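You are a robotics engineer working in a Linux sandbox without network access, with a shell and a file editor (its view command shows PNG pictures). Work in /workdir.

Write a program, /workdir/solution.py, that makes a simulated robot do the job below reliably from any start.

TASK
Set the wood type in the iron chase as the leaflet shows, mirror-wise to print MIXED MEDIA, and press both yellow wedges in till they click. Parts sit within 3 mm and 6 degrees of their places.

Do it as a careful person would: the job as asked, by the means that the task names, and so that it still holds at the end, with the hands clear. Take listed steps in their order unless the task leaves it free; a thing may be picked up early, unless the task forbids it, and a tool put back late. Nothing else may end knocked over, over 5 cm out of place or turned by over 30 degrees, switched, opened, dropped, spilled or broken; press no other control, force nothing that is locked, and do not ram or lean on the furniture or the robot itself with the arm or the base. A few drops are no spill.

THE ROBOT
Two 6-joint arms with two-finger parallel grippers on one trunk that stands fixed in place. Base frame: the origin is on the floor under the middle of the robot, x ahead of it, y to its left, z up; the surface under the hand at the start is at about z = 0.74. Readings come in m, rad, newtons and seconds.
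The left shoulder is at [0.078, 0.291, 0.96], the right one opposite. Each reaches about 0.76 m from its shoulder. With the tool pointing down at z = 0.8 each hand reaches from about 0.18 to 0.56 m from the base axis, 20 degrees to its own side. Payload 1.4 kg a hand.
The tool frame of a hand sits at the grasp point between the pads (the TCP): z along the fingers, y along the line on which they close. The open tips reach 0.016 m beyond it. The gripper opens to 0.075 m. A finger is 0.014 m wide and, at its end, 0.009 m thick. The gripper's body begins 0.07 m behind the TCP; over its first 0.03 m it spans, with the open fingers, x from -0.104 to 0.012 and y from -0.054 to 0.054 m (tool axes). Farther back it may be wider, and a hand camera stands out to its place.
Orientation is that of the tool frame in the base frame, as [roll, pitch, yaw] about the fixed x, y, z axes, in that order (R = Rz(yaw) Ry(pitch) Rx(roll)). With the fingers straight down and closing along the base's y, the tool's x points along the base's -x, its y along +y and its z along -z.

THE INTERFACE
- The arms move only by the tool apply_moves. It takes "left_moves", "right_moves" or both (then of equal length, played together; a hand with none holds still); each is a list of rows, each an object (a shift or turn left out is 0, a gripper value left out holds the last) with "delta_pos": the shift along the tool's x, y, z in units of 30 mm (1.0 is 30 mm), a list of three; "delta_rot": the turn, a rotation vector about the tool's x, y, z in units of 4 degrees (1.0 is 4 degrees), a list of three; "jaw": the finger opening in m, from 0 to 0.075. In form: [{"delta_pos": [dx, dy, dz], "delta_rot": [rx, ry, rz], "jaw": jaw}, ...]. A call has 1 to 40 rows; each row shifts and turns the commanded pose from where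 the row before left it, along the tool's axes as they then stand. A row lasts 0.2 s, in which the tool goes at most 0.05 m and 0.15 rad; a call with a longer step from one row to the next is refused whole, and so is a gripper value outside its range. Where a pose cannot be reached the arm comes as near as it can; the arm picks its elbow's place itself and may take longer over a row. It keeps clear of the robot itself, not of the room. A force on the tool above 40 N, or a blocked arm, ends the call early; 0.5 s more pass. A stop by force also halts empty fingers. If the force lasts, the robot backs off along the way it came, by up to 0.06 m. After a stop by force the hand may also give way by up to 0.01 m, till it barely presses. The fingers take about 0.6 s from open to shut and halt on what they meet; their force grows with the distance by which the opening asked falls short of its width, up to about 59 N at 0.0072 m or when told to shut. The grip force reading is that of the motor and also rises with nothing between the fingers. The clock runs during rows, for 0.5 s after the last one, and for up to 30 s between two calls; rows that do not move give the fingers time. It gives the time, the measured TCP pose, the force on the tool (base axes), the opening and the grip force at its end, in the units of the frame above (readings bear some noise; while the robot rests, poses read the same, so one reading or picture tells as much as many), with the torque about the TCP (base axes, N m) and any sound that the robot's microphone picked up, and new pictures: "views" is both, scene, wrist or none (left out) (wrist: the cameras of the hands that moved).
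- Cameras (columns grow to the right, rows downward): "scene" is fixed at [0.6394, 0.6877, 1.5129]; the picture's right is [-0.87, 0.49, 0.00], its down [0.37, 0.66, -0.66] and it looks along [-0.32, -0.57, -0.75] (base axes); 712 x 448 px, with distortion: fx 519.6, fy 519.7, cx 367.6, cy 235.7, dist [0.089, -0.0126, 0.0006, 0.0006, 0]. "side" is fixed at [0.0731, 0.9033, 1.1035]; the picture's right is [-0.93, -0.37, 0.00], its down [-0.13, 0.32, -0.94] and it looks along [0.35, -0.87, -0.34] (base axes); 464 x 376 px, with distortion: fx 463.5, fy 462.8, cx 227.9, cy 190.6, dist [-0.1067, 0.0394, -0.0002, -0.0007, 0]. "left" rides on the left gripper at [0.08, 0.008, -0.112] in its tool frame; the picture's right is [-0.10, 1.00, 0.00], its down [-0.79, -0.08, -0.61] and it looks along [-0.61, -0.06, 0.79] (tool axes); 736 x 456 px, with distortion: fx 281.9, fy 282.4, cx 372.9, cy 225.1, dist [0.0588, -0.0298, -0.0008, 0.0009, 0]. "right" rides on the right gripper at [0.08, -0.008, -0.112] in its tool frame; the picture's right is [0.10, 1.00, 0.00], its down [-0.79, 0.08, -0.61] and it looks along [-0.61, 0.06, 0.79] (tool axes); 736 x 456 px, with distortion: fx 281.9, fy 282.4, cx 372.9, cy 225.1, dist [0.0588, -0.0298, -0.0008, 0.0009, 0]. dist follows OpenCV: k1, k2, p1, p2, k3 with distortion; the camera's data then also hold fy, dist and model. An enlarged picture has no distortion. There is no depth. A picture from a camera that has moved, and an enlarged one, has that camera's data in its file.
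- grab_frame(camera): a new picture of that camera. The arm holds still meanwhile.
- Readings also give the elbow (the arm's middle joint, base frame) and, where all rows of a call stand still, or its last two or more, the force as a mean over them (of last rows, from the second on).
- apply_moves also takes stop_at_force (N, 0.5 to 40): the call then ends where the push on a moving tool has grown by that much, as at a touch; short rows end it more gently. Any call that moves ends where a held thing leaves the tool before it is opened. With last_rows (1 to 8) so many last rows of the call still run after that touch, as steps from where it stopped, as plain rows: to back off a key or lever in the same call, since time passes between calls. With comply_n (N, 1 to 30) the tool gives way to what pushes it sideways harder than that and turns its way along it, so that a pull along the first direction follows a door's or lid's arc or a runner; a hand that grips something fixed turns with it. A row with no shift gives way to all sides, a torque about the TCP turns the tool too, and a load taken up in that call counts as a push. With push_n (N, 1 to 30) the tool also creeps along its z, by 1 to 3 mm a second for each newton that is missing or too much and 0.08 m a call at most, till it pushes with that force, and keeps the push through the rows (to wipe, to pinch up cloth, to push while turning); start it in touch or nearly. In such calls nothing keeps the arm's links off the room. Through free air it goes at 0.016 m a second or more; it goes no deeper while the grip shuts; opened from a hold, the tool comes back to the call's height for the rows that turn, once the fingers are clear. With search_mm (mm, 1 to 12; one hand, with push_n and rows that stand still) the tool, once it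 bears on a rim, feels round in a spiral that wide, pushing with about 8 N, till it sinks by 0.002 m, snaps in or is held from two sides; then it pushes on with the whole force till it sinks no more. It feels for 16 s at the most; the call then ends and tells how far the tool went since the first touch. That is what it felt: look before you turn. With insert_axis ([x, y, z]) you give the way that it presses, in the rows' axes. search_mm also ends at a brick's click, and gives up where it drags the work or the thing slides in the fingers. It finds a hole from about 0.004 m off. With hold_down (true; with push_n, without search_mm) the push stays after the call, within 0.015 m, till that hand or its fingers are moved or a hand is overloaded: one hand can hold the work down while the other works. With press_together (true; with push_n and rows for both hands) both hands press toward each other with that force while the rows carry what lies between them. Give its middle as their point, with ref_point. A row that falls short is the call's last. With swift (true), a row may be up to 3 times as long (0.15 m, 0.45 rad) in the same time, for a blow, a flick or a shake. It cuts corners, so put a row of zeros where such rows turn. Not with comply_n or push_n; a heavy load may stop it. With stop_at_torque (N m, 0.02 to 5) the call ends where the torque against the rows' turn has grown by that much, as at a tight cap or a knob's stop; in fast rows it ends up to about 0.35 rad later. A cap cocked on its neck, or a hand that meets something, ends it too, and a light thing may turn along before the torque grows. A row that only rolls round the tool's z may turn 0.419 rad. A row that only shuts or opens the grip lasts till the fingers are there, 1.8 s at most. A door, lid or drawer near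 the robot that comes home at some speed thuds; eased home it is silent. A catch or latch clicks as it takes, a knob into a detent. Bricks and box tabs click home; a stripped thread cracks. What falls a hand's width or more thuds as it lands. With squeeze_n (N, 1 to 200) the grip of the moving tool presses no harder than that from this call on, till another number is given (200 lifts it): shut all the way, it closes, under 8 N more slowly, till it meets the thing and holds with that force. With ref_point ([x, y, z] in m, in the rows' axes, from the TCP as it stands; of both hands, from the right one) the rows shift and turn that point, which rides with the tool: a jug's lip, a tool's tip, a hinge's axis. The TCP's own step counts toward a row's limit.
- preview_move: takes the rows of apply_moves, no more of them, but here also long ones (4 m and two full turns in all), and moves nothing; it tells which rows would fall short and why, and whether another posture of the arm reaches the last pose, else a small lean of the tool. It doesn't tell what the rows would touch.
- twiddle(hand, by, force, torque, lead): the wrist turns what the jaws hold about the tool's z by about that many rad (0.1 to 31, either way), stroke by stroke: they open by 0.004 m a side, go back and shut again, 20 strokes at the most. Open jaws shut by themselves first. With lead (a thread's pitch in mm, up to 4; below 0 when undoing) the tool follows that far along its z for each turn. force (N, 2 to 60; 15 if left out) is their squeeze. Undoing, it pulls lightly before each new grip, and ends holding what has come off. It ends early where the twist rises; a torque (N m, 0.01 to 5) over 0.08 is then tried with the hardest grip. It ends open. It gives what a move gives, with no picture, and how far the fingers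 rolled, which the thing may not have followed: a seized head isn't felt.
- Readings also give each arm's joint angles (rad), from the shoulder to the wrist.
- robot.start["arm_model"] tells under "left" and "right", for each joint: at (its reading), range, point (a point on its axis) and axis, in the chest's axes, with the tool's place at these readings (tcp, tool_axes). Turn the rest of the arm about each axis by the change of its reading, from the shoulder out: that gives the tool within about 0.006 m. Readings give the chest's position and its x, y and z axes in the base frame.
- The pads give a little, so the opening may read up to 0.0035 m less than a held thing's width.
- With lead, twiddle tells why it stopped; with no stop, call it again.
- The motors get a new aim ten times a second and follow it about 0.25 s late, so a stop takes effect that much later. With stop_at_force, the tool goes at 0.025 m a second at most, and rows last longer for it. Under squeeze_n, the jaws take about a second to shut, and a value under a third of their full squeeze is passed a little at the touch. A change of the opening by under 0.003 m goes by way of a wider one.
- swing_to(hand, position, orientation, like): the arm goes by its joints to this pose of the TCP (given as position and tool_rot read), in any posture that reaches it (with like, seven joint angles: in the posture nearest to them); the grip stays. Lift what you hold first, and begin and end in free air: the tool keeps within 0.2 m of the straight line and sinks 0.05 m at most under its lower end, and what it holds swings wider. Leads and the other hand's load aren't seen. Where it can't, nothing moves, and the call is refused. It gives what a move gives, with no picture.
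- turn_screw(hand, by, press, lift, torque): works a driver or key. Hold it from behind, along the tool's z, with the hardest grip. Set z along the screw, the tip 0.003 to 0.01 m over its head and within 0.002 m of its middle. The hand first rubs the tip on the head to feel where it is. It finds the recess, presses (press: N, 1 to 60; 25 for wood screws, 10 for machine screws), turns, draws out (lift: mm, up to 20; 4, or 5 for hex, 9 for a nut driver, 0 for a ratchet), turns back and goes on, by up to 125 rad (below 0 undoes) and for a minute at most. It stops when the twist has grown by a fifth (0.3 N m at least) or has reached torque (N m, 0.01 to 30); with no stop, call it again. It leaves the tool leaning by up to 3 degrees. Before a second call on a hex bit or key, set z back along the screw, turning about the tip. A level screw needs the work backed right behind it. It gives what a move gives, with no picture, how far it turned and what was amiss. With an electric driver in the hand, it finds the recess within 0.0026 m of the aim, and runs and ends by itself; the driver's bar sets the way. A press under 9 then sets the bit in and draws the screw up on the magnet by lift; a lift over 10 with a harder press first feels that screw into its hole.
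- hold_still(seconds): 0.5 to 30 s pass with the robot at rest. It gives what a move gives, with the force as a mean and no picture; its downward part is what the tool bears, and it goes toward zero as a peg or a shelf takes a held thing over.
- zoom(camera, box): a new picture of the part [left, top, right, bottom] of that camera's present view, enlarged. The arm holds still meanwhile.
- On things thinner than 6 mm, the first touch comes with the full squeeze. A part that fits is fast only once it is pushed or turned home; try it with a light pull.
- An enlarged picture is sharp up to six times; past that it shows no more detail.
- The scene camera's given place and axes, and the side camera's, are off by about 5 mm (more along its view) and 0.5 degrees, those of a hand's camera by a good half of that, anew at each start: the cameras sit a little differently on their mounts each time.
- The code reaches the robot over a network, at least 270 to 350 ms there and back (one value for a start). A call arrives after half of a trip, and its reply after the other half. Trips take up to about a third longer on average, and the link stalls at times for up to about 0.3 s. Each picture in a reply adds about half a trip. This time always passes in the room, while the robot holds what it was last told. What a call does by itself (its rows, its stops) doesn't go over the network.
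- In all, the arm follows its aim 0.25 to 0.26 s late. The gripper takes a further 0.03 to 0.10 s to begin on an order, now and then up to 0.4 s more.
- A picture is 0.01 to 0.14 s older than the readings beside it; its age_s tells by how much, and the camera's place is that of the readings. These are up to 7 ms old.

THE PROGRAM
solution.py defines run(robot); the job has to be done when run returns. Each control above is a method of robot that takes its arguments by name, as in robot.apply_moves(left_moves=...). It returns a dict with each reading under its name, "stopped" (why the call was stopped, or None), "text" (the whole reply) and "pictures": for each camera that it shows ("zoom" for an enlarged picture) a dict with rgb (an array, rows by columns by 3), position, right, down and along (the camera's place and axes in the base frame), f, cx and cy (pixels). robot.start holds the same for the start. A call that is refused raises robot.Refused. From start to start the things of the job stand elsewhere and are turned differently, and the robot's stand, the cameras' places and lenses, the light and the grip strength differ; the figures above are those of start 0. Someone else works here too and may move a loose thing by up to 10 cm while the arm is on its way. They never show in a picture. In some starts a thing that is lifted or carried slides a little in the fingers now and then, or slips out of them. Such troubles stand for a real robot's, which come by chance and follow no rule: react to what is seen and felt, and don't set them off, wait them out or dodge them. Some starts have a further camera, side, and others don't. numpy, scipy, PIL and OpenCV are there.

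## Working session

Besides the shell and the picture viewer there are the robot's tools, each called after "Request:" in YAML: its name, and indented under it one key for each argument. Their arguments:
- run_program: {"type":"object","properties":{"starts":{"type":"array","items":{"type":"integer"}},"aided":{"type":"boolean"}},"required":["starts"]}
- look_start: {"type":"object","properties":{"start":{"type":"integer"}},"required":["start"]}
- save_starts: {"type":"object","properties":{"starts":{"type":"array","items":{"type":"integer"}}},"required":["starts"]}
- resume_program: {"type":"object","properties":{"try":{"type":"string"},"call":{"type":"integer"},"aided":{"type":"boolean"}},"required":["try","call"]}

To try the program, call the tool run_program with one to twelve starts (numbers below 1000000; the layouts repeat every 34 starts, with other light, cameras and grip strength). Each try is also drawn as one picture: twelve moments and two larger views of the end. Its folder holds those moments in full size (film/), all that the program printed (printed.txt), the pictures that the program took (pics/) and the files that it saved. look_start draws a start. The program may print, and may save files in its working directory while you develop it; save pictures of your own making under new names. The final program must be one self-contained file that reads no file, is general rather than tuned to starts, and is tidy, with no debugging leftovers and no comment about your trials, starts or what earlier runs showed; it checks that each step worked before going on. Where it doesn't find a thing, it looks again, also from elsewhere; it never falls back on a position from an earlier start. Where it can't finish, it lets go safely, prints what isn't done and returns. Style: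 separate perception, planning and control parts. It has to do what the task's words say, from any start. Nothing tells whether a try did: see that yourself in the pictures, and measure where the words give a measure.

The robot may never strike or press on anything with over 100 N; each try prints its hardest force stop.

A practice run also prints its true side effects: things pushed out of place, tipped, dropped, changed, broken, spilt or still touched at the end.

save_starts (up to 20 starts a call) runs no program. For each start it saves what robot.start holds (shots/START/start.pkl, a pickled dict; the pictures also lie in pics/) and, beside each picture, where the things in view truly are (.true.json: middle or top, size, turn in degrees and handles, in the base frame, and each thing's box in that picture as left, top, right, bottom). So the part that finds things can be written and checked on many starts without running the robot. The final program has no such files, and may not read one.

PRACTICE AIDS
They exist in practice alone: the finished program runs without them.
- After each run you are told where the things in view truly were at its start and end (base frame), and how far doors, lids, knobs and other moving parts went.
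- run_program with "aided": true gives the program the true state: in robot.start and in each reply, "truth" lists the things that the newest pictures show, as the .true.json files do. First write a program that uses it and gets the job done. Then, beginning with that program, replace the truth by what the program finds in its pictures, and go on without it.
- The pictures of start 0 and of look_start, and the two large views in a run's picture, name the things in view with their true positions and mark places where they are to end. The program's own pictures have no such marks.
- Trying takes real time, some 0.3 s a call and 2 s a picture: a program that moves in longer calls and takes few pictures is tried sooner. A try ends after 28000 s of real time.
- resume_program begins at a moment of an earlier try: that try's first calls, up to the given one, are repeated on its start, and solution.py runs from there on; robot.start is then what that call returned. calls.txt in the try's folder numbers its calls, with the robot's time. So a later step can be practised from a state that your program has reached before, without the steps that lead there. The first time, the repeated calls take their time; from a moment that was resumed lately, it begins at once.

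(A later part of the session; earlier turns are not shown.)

```bash
cd /workdir; cat /tmp/v16.py; cat exp/replay.py; cat src/i_job.py
```

```text
exec(open('/workdir/exp/replay.py').read())
ts=replay('042_start29',29);W=ts.world;print(W.chase[:3,3]*1e3,heading(W.chase)/DEG)
W.parts=[Part(pl.kind,W.chase@pl.frame,1,pl) for pl in PLACES if pl.kind is not WEDGE]
om=World.measure
def m(w,p,part):
    f=om(w,p,part)
    if part.kind is STAR: print('   star %.2f %.2f'%(f.score,f.share),to_twist(w.offset(Part(STAR,f.frame),PLACES[7]))*U,'q was %.2f now %.2f'%(part.quality,view_quality(p,part.middle())))
    return f
World.measure=m
for i,gap in ((138,.075),(139,.075),(140,.075),(146,.052),(149,.075),(155,.052),(158,.075),(159,.075),(160,.075),(161,.075)):
    if i==146: W.parts+=[Part(WEDGE,W.chase@PLACES[-2].frame,1,PLACES[-2])]
    if i==155: W.parts+=[Part(WEDGE,W.chase@PLACES[-1].frame,1,PLACES[-1])]
    p=ts.look(i,'left',gap);c=W.chase;f=W.fit_chase(p);print(i,'chase %.2f %.2f'%(f.score,f.share),to_twist(inverse(c)@f.frame)*U)
    if W.track_chase(p): W.review_type(p)
    print('   ',[(q.kind.name,q.quality,q.place is None) for q in W.inside() if not q.quality or not q.place])
# replays the survey of a plain run on its recorded pictures; then ts.look(i, gap) gives calibrated pictures
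exec(open('/workdir/exp/t0.py').read())
class Rec:
    class Refused(Exception): pass
    def __init__(s,run,st):
        s.fs=sorted([g for g in glob.glob(f'/workdir/runs/{run}/pics/*.png') if '/000_' not in g],key=lambda g:int(g.split('/')[-1].split('_')[0]));s.i=0
        s.start=pickle.load(open(f'/workdir/shots/{st}/start.pkl','rb'));s.state={k:v for k,v in s.start.items() if k!='pictures'};s.state.update(stopped=None,text='')
        s.aim={d:pose(s.start[d+'_position'],Rotation.from_euler('xyz',s.start[d+'_tool_rot']).as_matrix()) for d in SIDES}
    def load(s,i):
        J=json.load(open(s.fs[i][:-4]+'.json'));J['rgb']=np.array(Image.open(s.fs[i]).convert('RGB'));return J
    def grab_frame(s,camera): s.i+=1;return dict(pictures={camera:s.load(s.i-1)})
    def zoom(s,camera,box): s.i+=1;return dict(pictures={'zoom':s.load(s.i-1)})
    def apply_moves(s,**k):
        (n,rows),=k.items();d=n.split('_')[0]
        for r in rows: s.aim[d]=s.aim[d]@from_twist(np.r_[np.array(r['delta_pos'])*.03,np.array(r['delta_rot'])*4*DEG])
        s.state[d+'_position']=s.aim[d][:3,3];s.state[d+'_tool_rot']=Rotation.from_matrix(s.aim[d][:3,:3]).as_euler('xyz');return s.state
def replay(run,st):
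    r=Rec(run,st);ts=Typesetter(r);Arm.miss=lambda a,t:0.0;ts.survey()
    def look(i,side,gap=.075):
        r.i=i;a=[a for a in ts.arms if a.side==side][0];a.gap=gap;return a.look()
    ts.look=look;return ts


# ======================================================================================
# Control: the job
# ======================================================================================

SURVEY = ((0.27, 0.40, 0.99, 5), (0.30, 0.10, 0.98, -10), (0.36, 0.22, 0.95, -25), (0.30, 0.0, 0.95, -30))
TILES, WIDE_VIEW = ([20, 0, 400, 236], [336, 0, 716, 236]), [70, 0, 666, 369]
YAWS = (0.0, 60 * DEG, -60 * DEG)
SQUEEZE, LET_GO = 9 * MM, 14 * MM
PATIENCE = 30


def survey_pose(side, number):
    x, y, z, yaw = SURVEY[number]
    return upright(x, SIDES[side] * y, z, SIDES[side] * yaw * DEG)


def view_for(kind):
    return WIDE_VIEW if kind is BAR else CLOSE_UP


@dataclass
class Load:
    """A part in a hand: the width held, the part's pose in the tool's frame, and the tool's pose at taking."""
    arm: Arm
    part: Part
    width: float
    hold: np.ndarray
    origin: np.ndarray

    def tool_for(self, frame):
        return frame @ inverse(self.hold)

    def grip(self):
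        return Grip(inverse(self.hold), self.width, self.width + LET_GO)

    def lift(self):
        """How much higher a deeply gripped part must go in for the fingertips to pass over the rim and the bar."""
        depth = self.part.kind.size[2] - apply(inverse(self.hold), hand_points(0)[:-FAR_POINTS])[:, 2].min()
        return np.clip(depth - 9.5 * MM, 0, 3 * MM) * (self.part.kind is not BAR)

    def points(self):
        """Points of the part in the tool's frame, lowered by as much as it may droop."""
        points = apply(self.hold, self.part.kind.points())
        return points + 0.2 * np.abs(points[:, :1]) * Z


class Typesetter:
    def __init__(self, robot):
        self.arms = [Arm(robot, side) for side in SIDES]
        self.world, self.load, self.clicked = None, None, set()
        self.last_seen, self.sought_in_vain, self.yaws = np.array([0.4, 0.0]), Counter(), itertools.cycle(YAWS)

    # ---- getting about ----

    def make_way_for(self, arm):
        for other in self.arms:
            if other is not arm:
                self.park(other)

    def park(self, arm):
        if arm.miss(survey_pose(arm.side, 0)) > 0.04:
            self.travel(arm, survey_pose(arm.side, 0))

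    def travel(self, arm, tool, jaw=None):
        points, load = hand_points(max(arm.gap, jaw or 0)), self.load
        if load:
            points = np.vstack([points, load.points()])
        boxes = self.world.obstacles(load and load.part)
        for _ in range(3):
            arm.follow(route(arm, arm.tool(), tool, points, self.world, boxes), jaw=jaw)
            self.feel_load()
            if arm.miss(tool) < 15 * MM:
                return
            self.rise(arm, 20 * MM)
        raise Setback("the arm does not get where it should")

    def rise(self, arm, height=HOVER, way=Z):
        arm.follow([pose(height * way) @ arm.tool()], 3 * GENTLE, touching=True)

    # ---- looking ----

    def survey(self):
        """Calibrates both arms on the chase, from afar and then from close by, and takes stock of the table."""
        shots, sightings = [], []
        for arm in self.arms:
            arm.follow([survey_pose(arm.side, 0)])
        for arm in self.arms:
            for number in range(len(SURVEY)):
                if number < 2 or not any(seen.side == arm.side for seen in sightings):
                    arm.follow([survey_pose(arm.side, number)])
                    pictures = [arm.look(box) for box in (None, *TILES)]
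                    shots.append((arm, arm.read_joints(), pictures))
                    sightings += arm.sighting(find_chase(pictures[0], EVERYWHERE))
            arm.follow([survey_pose(arm.side, 0)])
        if not sightings:
            raise Stuck("the chase is nowhere to be seen")
        self.adjust(shots, sightings)
        for arm in self.arms:
            found = plan_poke(self.world, [arm], [25 * MM * Z], [], (0, 180))
            if found:
                with suppress(Setback):
                    self.make_way_for(arm)
                    self.travel(arm, self.world.chase @ shift(z=50 * MM) @ found[1])
                    sightings += 3 * arm.sighting(self.world.fit_chase(arm.look(WIDE_VIEW), radius=20 * MM))
        self.adjust(shots, sightings)
        for _, _, (_, *tiles) in shots:
            for picture in tiles:
                self.world.scan(picture)

    def adjust(self, shots, sightings):
        """Sets the arms' offsets by the sightings, and builds the world anew from the (arm, joints, pictures) shots."""
        offsets, frame = calibrate(sightings)
        for arm, joints, pictures in shots:
            arm.offsets = offsets[arm.side]
            for picture in pictures:
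                picture.camera = forward(arm.side, joints + arm.offsets) @ arm.mount
        self.world = World(Table([pictures[0] for _, _, pictures in shots]), frame)

    def look_at(self, point, yaw=0.0, box=CLOSE_UP):
        """A picture of the table around the point, or None if no arm can take one."""
        found = viewpoint(self.world, self.arms, point, yaw)
        if not found:
            return None
        arm, tool = found
        self.make_way_for(arm)
        self.travel(arm, tool, WIDEST)
        return arm.look(box)

    def examine(self, point, yaw=0.0):
        picture = self.look_at(point[:2], yaw)
        if picture:
            self.world.observe(picture)

    def search(self, needed):
        """Looks over the table for the missing parts.

        While the needed kind is not found, it looks from other sides and takes no loose part as known.
        """
        world = self.world
        for yaw in YAWS:
            for point in lookouts(world.table, self.last_seen):
                picture = world.missing() and self.look_at(point, yaw)
                if picture:
                    world.observe(picture)
                    world.scan_fallen(picture)
            if needed not in world.missing() or world.loose(needed):
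                self.sought_in_vain = world.missing()
                return
            for part in world.loose():
                world.forget(part)
        raise Stuck(f"no {needed.name} is to be seen")

    def find_chase_again(self, arm, picture):
        """Tracks the chase in the picture, or else from higher up."""
        held = self.load and self.load.part
        if not self.world.track_chase(picture, held):
            self.rise(arm, 0.06)
            if not any(self.world.track_chase(arm.look(box), held) for box in (WIDE_VIEW, None)):
                raise Setback("the chase is not where it was")

    def confirm(self, arm, part, afresh=False):
        """Measures a part from close by, if it is in view; afresh, also its neighbours and its kind."""
        world, picture = self.world, arm.look(view_for(part.kind))
        self.last_seen, part.quality = part.middle()[:2], 0.0
        if world.beside_chase(part.middle()) < 0.04:
            world.track_chase(picture)
        if afresh:
            world.review_around(picture, part)
            if not world.recognise(picture, part):
                raise Surprise(f"what seemed a {part.kind.name} is something else")
        if world.share_in_view(picture, part) > IN_VIEW and not world.review(picture, [part]):
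            world.forget(part)
            world.scan(picture)
            raise Surprise(f"the {part.kind.name} is not where it was")

    def proofread(self):
        """Looks over both halves of the chase, and once more at each part that is then in doubt."""
        for x in (0.045, -0.045):
            self.examine(apply(self.world.chase, (x, 0, 0)))
        for part in self.world.inside():
            if not part.quality:
                self.examine(part.middle())

    # ---- holding ----

    def feel_load(self):
        """Notices by the fingers' opening when the part in the hand has been lost."""
        load = self.load
        if load and load.arm.gap < load.width - 5.5 * MM:
            self.last_seen, self.load = load.arm.tool()[:2, 3], None
            self.world.forget(load.part)
            self.rise(load.arm, 25 * MM)
            raise Surprise(f"the {load.part.kind.name} has slipped from the fingers")

    def see_load(self):
        """Measures how the part sits in the fingers, and gives the picture."""
        load = self.load
        picture = load.arm.look(view_for(load.part.kind))
        fit = fit_held(picture, load.part.kind, load.arm.tool(), load.hold, self.world.blockers(load.part))
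        if fit.score > 0.55:
            load.hold = inverse(load.arm.tool()) @ fit.frame
        load.part.frame = load.arm.tool() @ load.hold
        return picture

    def take(self, plan):
        arm, part, grip, expected = plan.arm, plan.part, plan.grip, plan.part.frame
        self.make_way_for(arm)
        self.travel(arm, raised(part.frame @ grip.tool, HOVER), grip.opening)
        self.confirm(arm, part, afresh=True)
        moved = part.kind.apart(part.frame, expected)
        if moved > 18 * MM or np.isinf(taking_costs(arm, part, [grip], self.world, 1.3)[0]):
            raise Surprise(f"the {part.kind.name} lies otherwise than thought")
        try:
            self.close_on(arm, part, grip)
        except Setback:
            arm.set_jaw(grip.opening)
            self.rise(arm)
            part.quality = 0.0
            self.examine(part.middle())
            raise
        hold = squared_up(inverse(arm.tool()) @ part.frame, part.kind)
        self.load, part.place = Load(arm, part, grip.width, hold, arm.tool()), None
        self.rise(arm, CARRY)
        self.feel_load()
        self.see_load()

    def close_on(self, arm, part, grip):
        """Brings the fingers around a part and shuts them; with a slant, the lower one may rest on the mat."""
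        arm.settle(raised(part.frame @ grip.tool, 16 * MM + grip.dip), 4 * MM)
        fit = self.world.measure(arm.look(view_for(part.kind)), part)
        expected, part.frame = part.frame, fit.frame if fit.is_fair() else part.frame
        if part.kind.apart(part.frame, expected) > 10 * MM or (fit.score < 0.4 and fit.share > 0.6):
            raise Surprise(f"the {part.kind.name} lies otherwise than thought")
        tool = part.frame @ grip.tool
        arm.settle(raised(tool, 1.5 * grip.dip), 2 * MM, GENTLE)
        if grip.dip:
            arm.follow([raised(tool, -2 * MM)], GENTLE, touching=True)
        height = arm.tool()[2, 3] - tool[2, 3]
        if arm.miss(raised(tool, height)) > 5 * MM or not -5 * MM < height < 4 * MM + grip.dip:
            raise Setback(f"the fingers do not get around the {part.kind.name}")
        if abs(arm.set_jaw(grip.width - SQUEEZE, pressing=grip.dip > 0) - grip.width + 1.5 * MM) > 3 * MM:
            raise Setback(f"the fingers have missed the {part.kind.name}")

    def let_go(self):
        """Opens the fingers and draws them up along their pads."""
        load, tool = self.load, self.load.arm.tool()
        load.part.frame, load.part.quality, self.load = tool @ load.hold, 0.0, None
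        self.last_seen = load.part.middle()[:2]
        load.arm.set_jaw(load.width + LET_GO)
        self.rise(load.arm, HOVER, unit(Z - tool[2, 1] * tool[:3, 1]))

    def put_down(self, spot):
        load, part = self.load, self.load.part
        self.travel(load.arm, raised(load.tool_for(spot), CARRY))
        self.see_load()
        load.arm.follow([raised(load.tool_for(spot), 12 * MM)], 2 * GENTLE)
        load.arm.follow([raised(load.tool_for(spot), -5 * MM)], GENTLE, touching=True)
        self.feel_load()
        self.let_go()
        stance = part.frame @ part.stance()[0]
        part.frame = raised(levelled(stance), MAT_TOP - stance[2, 3]) @ inverse(part.stance()[0])
        self.confirm(load.arm, part)

    def unload(self):
        """Puts the part in the hand down on a free spot nearby, or else where it came from."""
        load = self.load
        load.part.frame = load.arm.tool() @ load.hold
        spot = nearest_spot(self.world, load.arm, load.part, load.grip())
        self.put_down(load.origin @ load.hold if spot is None else spot)

    def line_up(self, entry, planned):
        """Brings the part in the hand over its place, by sight."""
        load, world = self.load, self.world
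        for _ in range(4):
            self.find_chase_again(load.arm, self.see_load())
            if mismatch(load.grip().tool, planned.tool) > 5 * MM and np.isinf(
                    setting_costs(load.arm, entry, [load.grip()], world, load.part, 1.3)[0]):
                raise Surprise(f"the {load.part.kind.name} has shifted in the fingers")
            tool = load.tool_for(world.chase @ way_in(world, entry, load.lift())[0])
            seen_from = load.arm.miss(tool)
            if seen_from > 30 * MM:
                self.travel(load.arm, raised(tool, 12 * MM))
            elif seen_from > 2 * MM:
                load.arm.settle(tool, 2 * MM)
            self.feel_load()
            if seen_from < 20 * MM and load.arm.miss(tool) < 3.5 * MM:
                return
        raise Setback(f"the {load.part.kind.name} cannot be lined up with its place")

    def set_in(self, entry, planned):
        """Sets the part in the hand in its place; if it rides up on what it should bear on, once more and lower."""
        load, world, place, clicks, dive = self.load, self.world, entry.place, self.load.arm.clicks, 0.0

        def tools():
            return [load.tool_for(world.chase @ frame) for frame in way_in(world, entry, load.lift() - dive)]

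        self.travel(load.arm, raised(tools()[0], 12 * MM))
        for _ in range(2):
            self.line_up(entry, planned)
            load.arm.follow(tools()[1:], GENTLE, touching=True)
            self.feel_load()
            world.track_chase(self.see_load(), load.part)
            if place.kind is WEDGE and load.arm.clicks > clicks:
                self.clicked.add(place)
            if place in self.clicked or world.is_seated(load.part, place, 8.5 * MM):
                break
            load.arm.follow([raised(load.arm.tool(), 15 * MM), tools()[0]], 2 * GENTLE, touching=True)
            along, across = world.offset(load.part, place)[:2, 3]
            dive = 3 * MM * (max(along, entry.across(across)) > 2 * MM)
        else:
            raise Setback(f"the {load.part.kind.name} does not go in")
        self.let_go()
        load.part.place = place
        self.inspect(load.arm, load.part)

    def inspect(self, arm, part):
        """Checks that a part which has just been handled sits in its place, and the type around it too."""
        place, picture = part.place, arm.look(view_for(part.kind))
        self.find_chase_again(arm, picture)
        part.quality = 0.0
        self.world.review_type(picture)
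        if not self.world.holder(place):
            raise Setback(f"the {part.kind.name} does not sit right")

    # ---- pushing ----

    def poise(self, points, boxes):
        """Brings shut fingertips over the first of some points of the chase; gives the arm and a tool pose for each."""
        found = plan_poke(self.world, self.arms, points, boxes)
        if not found:
            raise Stuck("no hand reaches into the chase")
        arm, way = found
        over = shift(*points[0][:2], 42 * MM) @ way
        self.make_way_for(arm)
        self.travel(arm, raised(self.world.chase @ over, 20 * MM), 0.0)
        if arm.gap > 3 * MM and arm.set_jaw(0.0) > 3 * MM:
            raise Stuck("the fingers do not shut")
        for _ in range(2):
            self.find_chase_again(arm, arm.look(WIDE_VIEW))
            arm.settle(self.world.chase @ over, 2 * MM)
        return arm, [self.world.chase @ pose(point) @ way for point in points]

    def push_bar(self, bar):
        """Pushes the bar up against the far row."""
        lying = inverse(self.world.chase) @ bar.frame
        start = (lying[1, 3] - BAR.size[1] / 2 - BED_HALF[1]) / 2
        points = [np.array([0, y, BED_FLOOR + 5 * MM]) for y in (start, bar.place.frame[1, 3] - 17 * MM)]
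        arm, (down, near) = self.poise(points, self.world.obstacles(bar))
        arm.follow([down, pose(self.world.chase[:3, 1] * 14 * MM) @ near], GENTLE, touching=True)
        arm.follow([down, raised(down, 0.055)], 2 * GENTLE, touching=True)
        arm.set_jaw(WIDEST)
        bar.frame = self.world.chase @ bar.place.frame
        self.inspect(arm, bar)

    def shunt(self, bar):
        """Pushes the bar lengthwise where it lies too near the chase to be gripped."""
        world = self.world
        arm, (down, on) = self.poise(way_to_shunt(world, bar), world.obstacles(bar))
        arm.follow([down, on], GENTLE, touching=True)
        self.rise(arm, 0.055)
        self.last_seen = (bar.middle() + on[:3, 3] - down[:3, 3])[:2]
        world.forget(bar)
        world.failed_grips[BAR].clear()
        self.examine(self.last_seen)

    def press(self, wedge):
        """Presses a wedge down, harder and harder, until it clicks."""
        top = apply(inverse(self.world.chase) @ wedge.frame, WEDGE.size * Z) - 1.5 * MM * X
        arm, (touch,) = self.poise([top], chase_boxes(self.world.chase))
        clicks = arm.clicks
        for depth in (12, 22, 35, 50):
            if arm.clicks == clicks:
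                arm.follow([raised(touch, -depth * MM)], GENTLE, touching=True)
        arm.follow([raised(touch, HOVER)], 3 * GENTLE, touching=True)
        if arm.clicks > clicks:
            self.clicked.add(wedge.place)
        arm.set_jaw(WIDEST)
        self.inspect(arm, wedge)

    # ---- the whole job ----

    def is_done(self, place):
        part = self.world and self.world.holder(place)
        if part and place.kind is BAR:
            beside = sum(other.row == "near" and bool(self.world.holder(other)) for other in PLACES)
            return beside > 2 or self.world.bar_gap(part) < (4 if beside else 2) * MM
        return bool(part) and (place.kind is not WEDGE or place in self.clicked)

    def due(self, places):
        """Those of the places that are not done, but for any in a row that is already locked."""
        locked = [place.row for place in self.clicked]
        return [place for place in places if not self.is_done(place) and place.row not in locked]

    def advance(self, place):
        """One step toward getting a place done."""
        world, part = self.world, self.world.holder(place)
        if part:
            return self.push_bar(part) if place.kind is BAR else self.press(part)
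        world.drop_doubles()
        if world.missing() - self.sought_in_vain or not world.loose(place.kind):
            return self.search(place.kind)
        plan = plan_move(world, self.arms, place)
        if place is BAR_PLACE and (plan is None or world.failed_grips[BAR]) and world.hugs_chase(*world.loose(BAR)):
            return self.shunt(*world.loose(BAR))
        if plan is None:
            for part in world.loose(place.kind):
                world.forget(part)
                self.examine(part.middle(), next(self.yaws))
            raise Setback(f"no grip is found for the {place.kind.name}")
        try:
            self.take(plan)
            if plan.spot is not None:
                return self.put_down(plan.spot)
            self.set_in(plan.entry, plan.grip)
        except Setback as setback:
            world.failed_grips[plan.part.kind].append((plan.grip.tool, setback.blame))
            raise
        world.failed_grips[place.kind].clear()

    def complete(self, places):
        """Works at the places, in their order, until a last look finds them all done."""
        most, patience = 0, PATIENCE
        while patience:
            due = self.due(places)
            try:
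                if self.load:
                    self.unload()
                elif due:
                    self.advance(due[0])
                else:
                    self.proofread()
                    if not self.due(places):
                        return
            except Setback as setback:
                print(f"Setback: {setback}.")
            done = sum(map(self.is_done, places))
            most, patience = (done, PATIENCE) if done > most else (most, patience - 1)
        raise Stuck("the work makes no headway")

    def withdraw(self):
        """Empties the hands and takes them away from the work."""
        for _ in range(3):
            with suppress(Setback):
                if self.load:
                    self.unload()
        for arm in self.arms if self.world else []:
            with suppress(Setback):
                self.park(arm)

    def work(self):
        try:
            self.survey()
            self.complete([place for place in PLACES if place.kind is not WEDGE])
            self.complete(PLACES)
        except (Setback, Stuck) as reason:
            print(f"Stopped, since {reason}.")
        self.withdraw()
        undone = [f"{place.kind.name} ({place.row} row)" for place in PLACES if not self.is_done(place)]
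        print(f"Not done: {', '.join(undone)}." if undone else "The type is set and both wedges have clicked.")


def run(robot):
    Typesetter(robot).work()
```

```bash
cd /workdir; cat src/a_geometry.py; sed -n 150,288p src/b_shapes.py
```

```text
"""Sets wood type in a chase, mirror-wise, and locks both rows with their wedges.

Lengths are in metres, angles in radians, poses are 4 x 4 matrices.  The frame of the chase and of
each part has its origin under the middle, x along the rows, y toward the top of the letters, z up.
"""
import copy
import itertools
from collections import Counter, defaultdict
from contextlib import suppress
from dataclasses import dataclass, field

import cv2
import numpy as np
from scipy.optimize import least_squares
from scipy.spatial.transform import Rotation

cv2.setNumThreads(1)

MM = 0.001
DEG = np.pi / 180
X, Y, Z = np.eye(3)


# ======================================================================================
# Geometry
# ======================================================================================

def rotation(vector):
    return cv2.Rodrigues(np.array(vector, float))[0]


def rotation_vector(matrix):
    return Rotation.from_matrix(matrix[:3, :3]).as_rotvec()


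def pose(position=(0, 0, 0), matrix=None):
    result = np.eye(4)
    result[:3, 3] = position
    if matrix is not None:
        result[:3, :3] = matrix
    return result


def shift(x=0.0, y=0.0, z=0.0):
    return pose((x, y, z))


def turn(axis, angle):
    return pose(matrix=rotation(axis * angle))


def inverse(frame):
    return pose(-frame[:3, :3].T @ frame[:3, 3], frame[:3, :3].T)


def apply(frame, points):
    return np.asarray(points) @ frame[:3, :3].T + frame[:3, 3]


def from_twist(twist):
    return pose(twist[:3], rotation(twist[3:]))


def to_twist(frame):
    return np.r_[frame[:3, 3], rotation_vector(frame)]


def heading(frame):
    return np.arctan2(frame[1, 0], frame[0, 0])


def lean(frame):
    return np.arccos(np.clip(frame[2, 2], -1, 1))


def wrap(angle, period=2 * np.pi):
    return (angle + period / 2) % period - period / 2


def unit(vectors):
    vectors = np.asarray(vectors, float)
    return vectors / np.maximum(np.linalg.norm(vectors, axis=-1, keepdims=True), 1e-12)


def distance(a, b):
    """Distance between the origins of two poses, seen from above."""
    return float(np.linalg.norm(a[:2, 3] - b[:2, 3]))


def mismatch(a, b):
    """How far two poses are apart, as the larger of the shift and of the turn's effect at a finger's length."""
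    change = to_twist(inverse(a) @ b)
    return max(np.linalg.norm(change[:3]), 0.06 * np.linalg.norm(change[3:]))


def levelled(frame):
    return pose(frame[:3, 3]) @ turn(Z, heading(frame))


def raised(frame, height):
    return shift(z=height) @ frame


def about(point, motion):
    """The motion carried out around a point instead of the origin."""
    return pose(point) @ motion @ pose(-np.asarray(point))


def box_distance(box, points):
    """Distance of points from a (pose, low corner, high corner) box; negative inside."""
    frame, low, high = box
    beyond = np.abs((points - frame[:3, 3]) @ frame[:3, :3] - (low + high) / 2) - (high - low) / 2
    return np.linalg.norm(np.maximum(beyond, 0), axis=-1) + np.minimum(beyond.max(-1), 0)
    outline = Outline()
    outline.add_prism(rectangle(186, 18), 0, 13, colour=BROWN, crease_colour=BRIGHT, radius=0.5, step=3)
    return Kind("spacing bar", np.array([186, 18, 13]) * MM, outline.finish(), np.pi)


def chase():
    outline = Outline()
    for (width, depth), facing, colour, trust in ((220, 131.1), 1, IRON, 0.6), ((188.85, 100.2), -1, BRIGHT, 0.3):
        corners = np.c_[rectangle(width, depth), np.full(4, 16)]
        for a, b in zip(corners, np.roll(corners, -1, 0)):
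            outline.add(a, b, Z, facing * np.cross(b - a, Z), colour, BRIGHT, trust=trust, crease_trust=1, step=4)
    outline.add_figure(rectangle(60, 11, -58.15), 17.3, 0.01, RED)
    return Kind("iron chase", np.array([220, 131.1, 16]) * MM, outline.finish(), 2 * np.pi)


LETTER_M = block("letter M", 36, [with_mirror_image(
    [(0, -13.15), (9.87, 3.85), (9.87, -17.56), (15.72, -17.56), (15.72, 17.56), (11.02, 17.56), (0, -1.36)])])
LETTER_X = block("letter X", 30, [with_mirror_image(
    [(0, -5.31), (8.22, -17.68), (10.78, -17.68), (13.04, -16.17), (13.04, -14.44), (3.5, 0),
     (13.04, 14.44), (13.04, 16.17), (10.78, 17.68), (8.22, 17.68), (0, 5.31)])], 180)
LETTER_D = block("letter D", 28, [[(11.76, -17.64), (11.76, 17.64)] + half_ellipse(0.54, 12.21, 17.64),
                                  ([(5.88, -11.82), (5.88, 11.82)] + half_ellipse(1.27, 6.98, 11.82))[::-1]])
LETTER_A = block("letter A", 33, [with_mirror_image(
    [(0, -9.68), (6.19, -9.68), (9.24, -17.61), (12.16, -17.61), (14.49, -16.52), (14.49, -15.08), (2.01, 17.61)]),
    [(0, 6.61), (3.95, -3.82), (-3.95, -3.82)]])
LETTER_E = block("letter E", 25, [with_lower_half(
    [(10.21, 17.67), (-10.21, 17.67), (-10.21, 11.86), (4.31, 11.86), (4.31, 2.92), (-6.57, 2.92)])])
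LETTER_I = block("letter I", 17, [rectangle(5.86, 35.28)], 180)
DIAMOND = block("red diamond", 34, [[(13.72, 0), (0, 17.31), (-13.72, 0), (0, -17.31)],
                                    [(5.54, 0), (0, -7.04), (-5.54, 0), (0, 7.04)]], 180, RED)
STAR = block("blue star", 31, [[(radius * np.cos(i * np.pi / 8), radius * np.sin(i * np.pi / 8))
                                for i, radius in enumerate((14.1, 6.6) * 8)]], 180, BLUE)
WEDGE, BAR, CHASE = wedge(), spacing_bar(), chase()

MAT_TOP, MAT_HALF = 0.746, np.array([0.156, 0.39])
BED_HALF, BED_FLOOR, RED_MARK = np.array([94.4, 50.1]) * MM, 5 * MM, shift(y=-58.15 * MM)
LANE_WIDTH = 2 * BED_HALF[1] - LETTER_M.size[1] - BAR.size[1]
FAR_ROW = (LETTER_M, LETTER_I, LETTER_X, LETTER_E, LETTER_D, DIAMOND)
NEAR_ROW = (STAR, LETTER_M, LETTER_E, LETTER_D, LETTER_I, LETTER_A)
SMALL_KINDS = tuple(dict.fromkeys(FAR_ROW + NEAR_ROW + (WEDGE,)))


@dataclass(eq=False)
class Place:
    """Where a part belongs in the chase when all is pushed up into the far right corner."""
    kind: Kind
    frame: np.ndarray
    row: str


def row_places(kinds, row, far_side):
    end, places = BED_HALF[0], []
    for kind in kinds:
        width, depth, _ = kind.size
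        places.append(Place(kind, shift(end - width / 2, far_side - depth / 2, BED_FLOOR), row))
        end -= width
    return places


def leaflet_order():
    """The far row, the bar, the near row, then the wedges; each row fills from its right end."""
    far = row_places(FAR_ROW + (WEDGE,), "far", BED_HALF[1])
    bar = row_places((BAR,), "middle", BED_HALF[1] - 40 * MM)
    near = row_places(NEAR_ROW + (WEDGE,), "near", BED_HALF[1] - 58 * MM)
    return far[:-1] + bar + near[:-1] + far[-1:] + near[-1:]


PLACES = leaflet_order()
BAR_PLACE = next(place for place in PLACES if place.kind is BAR)
NEEDED = Counter(place.kind for place in PLACES)


def chase_boxes(frame):
    """The chase's floor and its four walls."""
    (x, y), (outer_x, outer_y, top) = BED_HALF, CHASE.size * (0.5, 0.5, 1)
    corners = [((-x, -y, 0), (x, y, BED_FLOOR)),
               ((x, -outer_y, 0), (outer_x, outer_y, top)), ((-outer_x, -outer_y, 0), (-x, outer_y, top)),
               ((-x, y, 0), (x, outer_y, top)), ((-x, -outer_y, 0), (x, -y, top))]
    return [(frame, np.array(low), np.array(high)) for low, high in corners]


# ======================================================================================
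# The hand
# ======================================================================================

SIDES = {"left": 1, "right": -1}
FINGERTIP = np.array([0.8, 0, 15.6]) * MM
WIDEST = 0.075
FAR_POINTS = 33
# A finger takes up the room of a stair of boxes: each one's underside, back and thickness, in millimetres.
FINGER_STEPS = ((15.6, -7, 9), (6.4, -34, 9), (-15, -58, 19), (-37, -82, 27), (-58, -104, 27))
CAMERA = np.array([0.08, 0, -0.1112])


def nominal_mount(side):
    sign = SIDES[side]
    axes = np.array([[-0.098 * sign, 0.9952, 0], [-0.7878, -0.0773 * sign, -0.6112],
                     [-0.6083, -0.0598 * sign, 0.7913]]).T
    return pose(CAMERA + 0.008 * sign * Y, Rotation.from_matrix(axes).as_matrix())


def on_finger(points, gap, sign):
    """Tool coordinates of points that are given in millimetres from one finger's pad."""
    return (np.array(points) * MM + (0, gap / 2, 0)) * (1, sign, 1)


def finger_outline(gap):
    outline, black = Outline(), (-0.3, -0.45, -0.25)
    outer = [(6.75, 2.06, 15.7), (6.9, 6.9, -12.23), (7.21, 18.14, -40)]
    inner = [(6.12, -0.12, 15.53), (-4.38, -0.26, 15.47), (-17.71, -0.3, 0), (-40.11, 1.24, -25)]
    for sign, (line, facing) in itertools.product((1, -1), ((outer, Y), (inner, -Y))):
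        corners = on_finger(line, gap, sign) / MM
        for a, b in zip(corners, corners[1:]):
            outline.add(a, b, X, sign * facing, black, relief=0.001, step=1)
    return outline.finish()


def hand_hulls(gap):
    """Corners of convex pieces that together fill the fingers and the gripper's body."""
    tip = [(x, y, 15.6) for x in (6.5, -4.4) for y in (0, 2.1)]
    middle = [(x, y, -12.2) for x in (7, -28.5) for y in (0, 7)]
    knee = [(x, y, -40) for x in (7.3, -56) for y in (0, 18.2)]
    root = [(x, y, -70) for x in (9, -92) for y in (0, 27)]
    pieces = [on_finger(piece, gap, sign) for sign in (1, -1)
              for piece in (tip + middle, middle + knee, knee + root)]
    return pieces + [np.array(list(itertools.product((12, -104), (-54, 54), (-70, -100)))) * MM]


def hand_points(gap):
    """Points spread over the outside of the fingers, the gripper's body and the camera."""
    finger = []
    for z, back, thickness in FINGER_STEPS:
        xs = np.linspace(7, back, 2 + (7 - back) // (8 if z > 0 else 16))
        finger += [(x, thickness, z) for x in xs] + [(x, 0, z) for x in (xs if z > 0 else xs[-2:])]
    body = list(itertools.product((12, -27, -65, -104), (-54, -18, 18, 54), (-70,)))
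    body += list(itertools.product((12, -104), (-54, 54), (-100,))) + [(-75, 0, -190), (-75, 0, -140)]
    camera = [(x, y, z) for x, z in ((62, -108), (84, -102), (104, -118)) for y in (-25, 0, 25)]
    camera += [(39, -20, -105), (39, 20, -105)]
    return np.vstack([on_finger(finger, gap, 1), on_finger(finger, gap, -1), np.array(body + camera) * MM])
```

```bash
cd /workdir; cat src/c_edges.py; export OMP_NUM_THREADS=1 OPENBLAS_NUM_THREADS=1; python3 build.py; time python3 /tmp/v16.py
```

```text
# ======================================================================================
# Perception: fitting the edges of a known shape to a picture
# ======================================================================================

class Picture:
    """A picture with its lens, the camera's pose, and a mask of what the robot itself hides."""

    def __init__(self, data):
        self.rgb = cv2.GaussianBlur(np.asarray(data["rgb"], np.float32), (0, 0), 0.7)
        self.focal = np.array([data["f"], data.get("fy", data["f"])], float)
        self.centre = np.array([data["cx"], data["cy"]], float)
        self.dist = np.array(data.get("dist", np.zeros(5)), float)
        axes = np.array([data["right"], data["down"], data["along"]], float).T
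        self.camera = pose(data["position"], Rotation.from_matrix(axes).as_matrix())
        self.hidden = np.zeros(self.rgb.shape[:2], np.uint8)
        self.slopes = {}

    def project(self, points):
        local = (points - self.camera[:3, 3]) @ self.camera[:3, :3]
        flat = local[..., :2] / np.maximum(local[..., 2:], 1e-3)
        if self.dist.any():
            k1, k2, p1, p2, k3 = self.dist
            x, y = flat[..., 0], flat[..., 1]
            r2 = np.minimum(x * x + y * y, 2.6)
            radial = 1 + r2 * (k1 + r2 * (k2 + r2 * k3))
            flat = np.stack([x * radial + 2 * p1 * x * y + p2 * (r2 + 2 * x * x),
                             y * radial + 2 * p2 * x * y + p1 * (r2 + 2 * y * y)], -1)
        return flat * self.focal + self.centre

    def point_at(self, pixel, height):
        """Where the ray through a pixel meets a level plane."""
        lens = np.array([[self.focal[0], 0, self.centre[0]], [0, self.focal[1], self.centre[1]], [0, 0, 1]])
        flat = cv2.undistortPoints(np.array([[pixel]], float), lens, self.dist)[0, 0]
        ray = self.camera[:3, :3] @ np.r_[flat, 1]
        return self.camera[:3, 3] + ray * (height - self.camera[2, 3]) / min(ray[2], -1e-3)

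    def detail(self, point):
        """Pixels to a millimetre at a point."""
        return self.focal[0] * MM / max((point - self.camera[:3, 3]) @ self.camera[:3, 2], 0.02)

    def hide(self, hulls, margin=2):
        for corners in hulls:
            ahead = corners[apply(inverse(self.camera), corners)[:, 2] > 0.02]
            if len(ahead):
                pixels = np.clip(self.project(ahead), -4000, 4000).round().astype(np.int32)
                cv2.fillConvexPoly(self.hidden, cv2.convexHull(pixels), 1)
        self.hidden = cv2.dilate(self.hidden, np.ones((2 * margin + 1,) * 2, np.uint8))

    def shows(self, pixels, border=3):
        height, width = self.hidden.shape
        u, v = pixels[..., 0], pixels[..., 1]
        inside = (u >= border) & (u < width - 1 - border) & (v >= border) & (v < height - 1 - border)
        rows = np.clip(v + 0.5, 0, height - 1).astype(int)
        columns = np.clip(u + 0.5, 0, width - 1).astype(int)
        return inside & (self.hidden[rows, columns] == 0)

    def sample(self, pixels):
        pixels = pixels.astype(np.float32)
        return cv2.remap(self.rgb, pixels[..., 0], pixels[..., 1], cv2.INTER_LINEAR,
                         borderMode=cv2.BORDER_REPLICATE)

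    def colour_falls(self, shrink):
        """How the colours fall to the right and downward in the shrunk picture, for their brightness."""
        if shrink not in self.slopes:
            small = cv2.GaussianBlur(self.rgb, (0, 0), 1.1 * shrink)[::shrink, ::shrink]
            falls = np.dstack([cv2.Sobel(small, -1, 1, 0, ksize=1), cv2.Sobel(small, -1, 0, 1, ksize=1)])
            weight = (1.0 - self.hidden[::shrink, ::shrink]) / (small.mean(-1) + 25)
            self.slopes[shrink] = (-falls * weight[..., None]).astype(np.float32)
        return self.slopes[shrink]


@dataclass
class Edges:
    """The edge points of a shape that a camera can see, and their share of all that face it."""
    index: np.ndarray
    point: np.ndarray
    pixel: np.ndarray
    across: np.ndarray
    colour: np.ndarray
    trust: np.ndarray
    share: float


def behind_boxes(points, eye, boxes):
    """Which points are hidden from the eye by one of the (pose, low corner, high corner) boxes."""
    hidden = np.zeros(len(points), bool)
    for frame, low, high in boxes:
        into = inverse(frame)
        start, ray = apply(into, points), (eye - points) @ into[:3, :3].T + 1e-12
        near, far = (low - start) / ray, (high - start) / ray
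        enter, leave = np.minimum(near, far).max(1), np.maximum(near, far).min(1)
        hidden |= (leave > np.maximum(enter, 0)) & (enter < 1)
    return hidden


def behind_letter(outline, ray, beyond):
    """Which edge points on top of a block have no wood in sight beside them, on the eye's side or beyond."""
    run = ray[:, :2] / np.maximum(ray[:, 2:], 0.1) * np.where(beyond, -RELIEF, RELIEF)[:, None]
    spots = outline.point[:, :2] / MM + 0.6 * outline.second[:, :2] + np.multiply.outer((0.6, 1.2), run)
    columns, rows = np.clip(spots / STENCIL_CELL + STENCIL_SIZE / 2, 0, STENCIL_SIZE - 1).astype(int).T
    return outline.stencil[rows, columns].any(1) & (outline.first[:, 2] > 0.9) & (ray[:, 2] > 0)


def visible_edges(picture, outline, frame, blockers=()):
    """The edges of an outline at the given pose that neither the hand nor one of the boxes hides."""
    eye = picture.camera[:3, 3]
    ray = unit(apply(inverse(frame), eye) - outline.point)
    first, second = (ray * outline.first).sum(1), (ray * outline.second).sum(1)
    raised = outline.relief > 0
    crease = (first > 0) & (second > 0) & ~raised
    seen = np.where(crease, np.minimum(first, second) > 0.12, np.maximum(first, second) > 0)
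    seen = np.where(raised, first > 0.15, seen)
    if outline.stencil is not None:
        seen &= ~behind_letter(outline, ray, raised & (second <= 0))
    sharpness = (outline.first * outline.second).sum(1, keepdims=True)
    leaving = np.where(first[:, None] > 0, outline.second - sharpness * outline.first,
                       outline.first - sharpness * outline.second)
    side = unit(np.cross(outline.tangent, ray))
    side *= np.sign((side * leaving).sum(1, keepdims=True))
    between = outline.first + outline.second
    point = outline.point + outline.radius[:, None] * (np.where(crease[:, None], unit(between), side) - between)
    point = point - (outline.relief * (second > 0))[:, None] * outline.first
    placed = apply(frame, point)
    pixel = picture.project(placed)
    trust = np.where(crease, outline.crease_trust, outline.trust)
    whole = trust[seen].sum()
    seen &= picture.shows(pixel)
    cargo = [(frame @ place, low, high) for place, low, high in outline.cargo]
    seen[seen] = ~behind_boxes(placed[seen], eye, [*blockers, *cargo])
    point, pixel, placed = point[seen], pixel[seen], placed[seen]
    along = unit(picture.project(placed + 0.2 * MM * outline.tangent[seen] @ frame[:3, :3].T) - pixel)
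    across = along[:, ::-1] * (1, -1)
    outside = picture.project(placed + 0.2 * MM * side[seen] @ frame[:3, :3].T) - pixel
    across *= np.sign((across * outside).sum(1, keepdims=True))
    colour = np.where(crease[:, None], outline.crease_colour, outline.colour)[seen]
    return Edges(np.flatnonzero(seen), point, pixel, across, colour, trust[seen], trust[seen].sum() / max(whole, 1))


def edge_strength(fall, level, colour):
    """How well a fall of colour across an edge suits the expected one; no colour means any change."""
    expected = (fall * colour).sum(-1)
    anything = 0.6 * np.sqrt((fall * fall).mean(-1))
    return np.where(np.abs(colour).sum(-1) > 0, expected, anything) / (level + 25)


def find_edges(picture, edges, reach):
    """Looks across each edge point for the real edge: its offset in pixels and its strength, 0 to 1."""
    half = int(np.ceil(2 * reach)) + 2
    steps = np.arange(-half, half + 1.0)
    line = edges.pixel[:, None] + steps[:, None] * edges.across[:, None]
    along = edges.across[:, None, ::-1] * (1, -1)
    profile = (picture.sample(line - along) + picture.sample(line) + picture.sample(line + along)) / 3
    level = (profile[:, :-2] + profile[:, 2:]).mean(-1) / 2
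    fall = profile[:, :-2] - profile[:, 2:]
    steps = steps[1:-1]
    raw = edge_strength(fall, 75.0, edges.colour[:, None])
    strength = np.maximum(raw, 0) * 100 / (level + 25)
    strength = strength / (strength + 0.12)
    peak = (raw[:, 1:-1] >= raw[:, :-2]) & (raw[:, 1:-1] > raw[:, 2:]) & picture.shows(line[:, 2:-2], 0)
    merit = peak * strength[:, 1:-1] ** 2 * np.exp(-0.5 * (steps[1:-1] / reach) ** 2)
    best, rows = merit.argmax(1) + 1, np.arange(len(merit))
    before, here, after = raw[rows, best - 1], raw[rows, best], raw[rows, best + 1]
    fraction = np.clip(0.5 * (after - before) / np.maximum(2 * here - before - after, 1e-9), -0.5, 0.5)
    return steps[best] + fraction, strength[rows, best] * (merit.max(1) > 0)


def edge_slopes(picture, edges, frame):
    """Pixels by which each edge point moves across itself for each part of a twist of the shape."""
    placed = apply(frame, edges.point)
    gradient = np.stack([((picture.project(placed + 1e-5 * axis) - edges.pixel) * edges.across).sum(1) / 1e-5
                         for axis in (X, Y, Z)], 1) @ frame[:3, :3]
    return np.c_[gradient, np.cross(edges.point, gradient)]


def stiffness(shifts, angles):
    """Information matrix of a pose that is known within these millimetres and degrees."""
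    spread = np.r_[np.broadcast_to(shifts, 3) * MM, np.broadcast_to(angles, 3) * DEG]
    return np.diag(spread ** -2.0)


@dataclass
class Fit:
    """A fitted pose, how well the visible edges agree with it (0 to 1), and what share of them is visible."""
    frame: np.ndarray
    score: float = 0.0
    share: float = 0.0
    covariance: np.ndarray = field(default_factory=lambda: np.eye(6))

    def is_fair(self):
        """Whether it is good enough for a thing that was expected about there."""
        return self.score > 0.62 and self.share > 0.3


def fit_outline(picture, outline, start, prior, belief, blockers=(), reaches=(5, 4, 3, 3, 2, 2, 1.5, 1.2, 1.2)):
    """Moves an outline from start onto its edges; belief says how firmly it is tied to the prior pose."""
    frame, information = start, belief
    for reach in reaches:
        edges = visible_edges(picture, outline, frame, blockers)
        if len(edges.point) < 12:
            return Fit(start)
        offset, strength = find_edges(picture, edges, reach)
        slopes = edge_slopes(picture, edges, frame)
        base = edges.trust * strength ** 2 / (0.8 * reach) ** 2
        away, twist = to_twist(inverse(prior) @ frame), np.zeros(6)
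        for width in (1.5 * reach, reach, 0.6 * reach, 0.5 * reach):
            weight = base / (1 + ((offset - slopes @ twist) / width) ** 2) ** 2
            information = slopes.T @ (weight[:, None] * slopes) + belief
            twist = np.linalg.solve(information, slopes.T @ (weight * offset) - belief @ away)
        frame = frame @ from_twist(twist)
    agreement = np.minimum(strength / 0.6, 1) * np.exp(-0.5 * ((offset - slopes @ twist) / 0.8) ** 2)
    return Fit(frame, float(np.average(agreement, weights=edges.trust)), edges.share, np.linalg.inv(information))
2387 lines
[431.9 122.2 744.8] -17.1740400051586
138 chase 0.88 0.55 [ 2.7  2.1  1.8 -0.3 -0.1  0.3]
   star 0.77 0.89 [-0.4 -1.7  1.3  0.1 -1.1 -0. ] q was 1.00 now 1.39
    []
139 chase 0.82 0.59 [-1.3 -0.8 -0.4  0.2  0.2 -0.2]
   star 0.77 0.81 [-0.8 -1.5  1.9 -0.1 -1.8  0.2] q was 1.39 now 1.09
    []
140 chase 0.87 0.42 [ 0.3 -2.   0.2 -0.1 -0.1 -0.2]
   star 0.79 0.89 [-1.3 -1.7  2.8  0.7 -1.3  0.2] q was 1.09 now 1.59
    []
146 chase 0.87 0.34 [ 0.3  1.7 -0.7  0.   0.1  0.1]
    []
149 chase 0.88 0.30 [ 0.1 -0.6 -0.1 -0.1 -0.  -0. ]
    []
155 chase 0.85 0.66 [ 1.7 -1.9  0.7  0.  -0.2  0.1]
    []
158 chase 0.86 0.50 [-2.1  0.3 -0.6  0.3  0.2 -0.2]
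    []
159 chase 0.88 0.55 [ 0.6  3.4  0.2 -0.2 -0.1  0.3]
   star 0.76 0.90 [-2.1 -1.7  3.4  0.4 -1.2  0.2] q was 1.59 now 1.40
    []
160 chase 0.84 0.52 [-1.5 -1.4  0.3 -0.   0.2 -0.1]
   star 0.78 0.83 [-2.7 -1.4  3.9  0.4 -1.6  0.1] q was 1.40 now 1.10
    []
161 chase 0.86 0.42 [ 0.7 -1.4  0.1 -0.1 -0.2 -0.2]
   star 0.78 0.90 [-2.  -1.7  3.6  1.2 -1.   0.2] q was 1.10 now 1.60
    []
real	0m18.628s
user	0m18.421s
sys	0m0.196s
```

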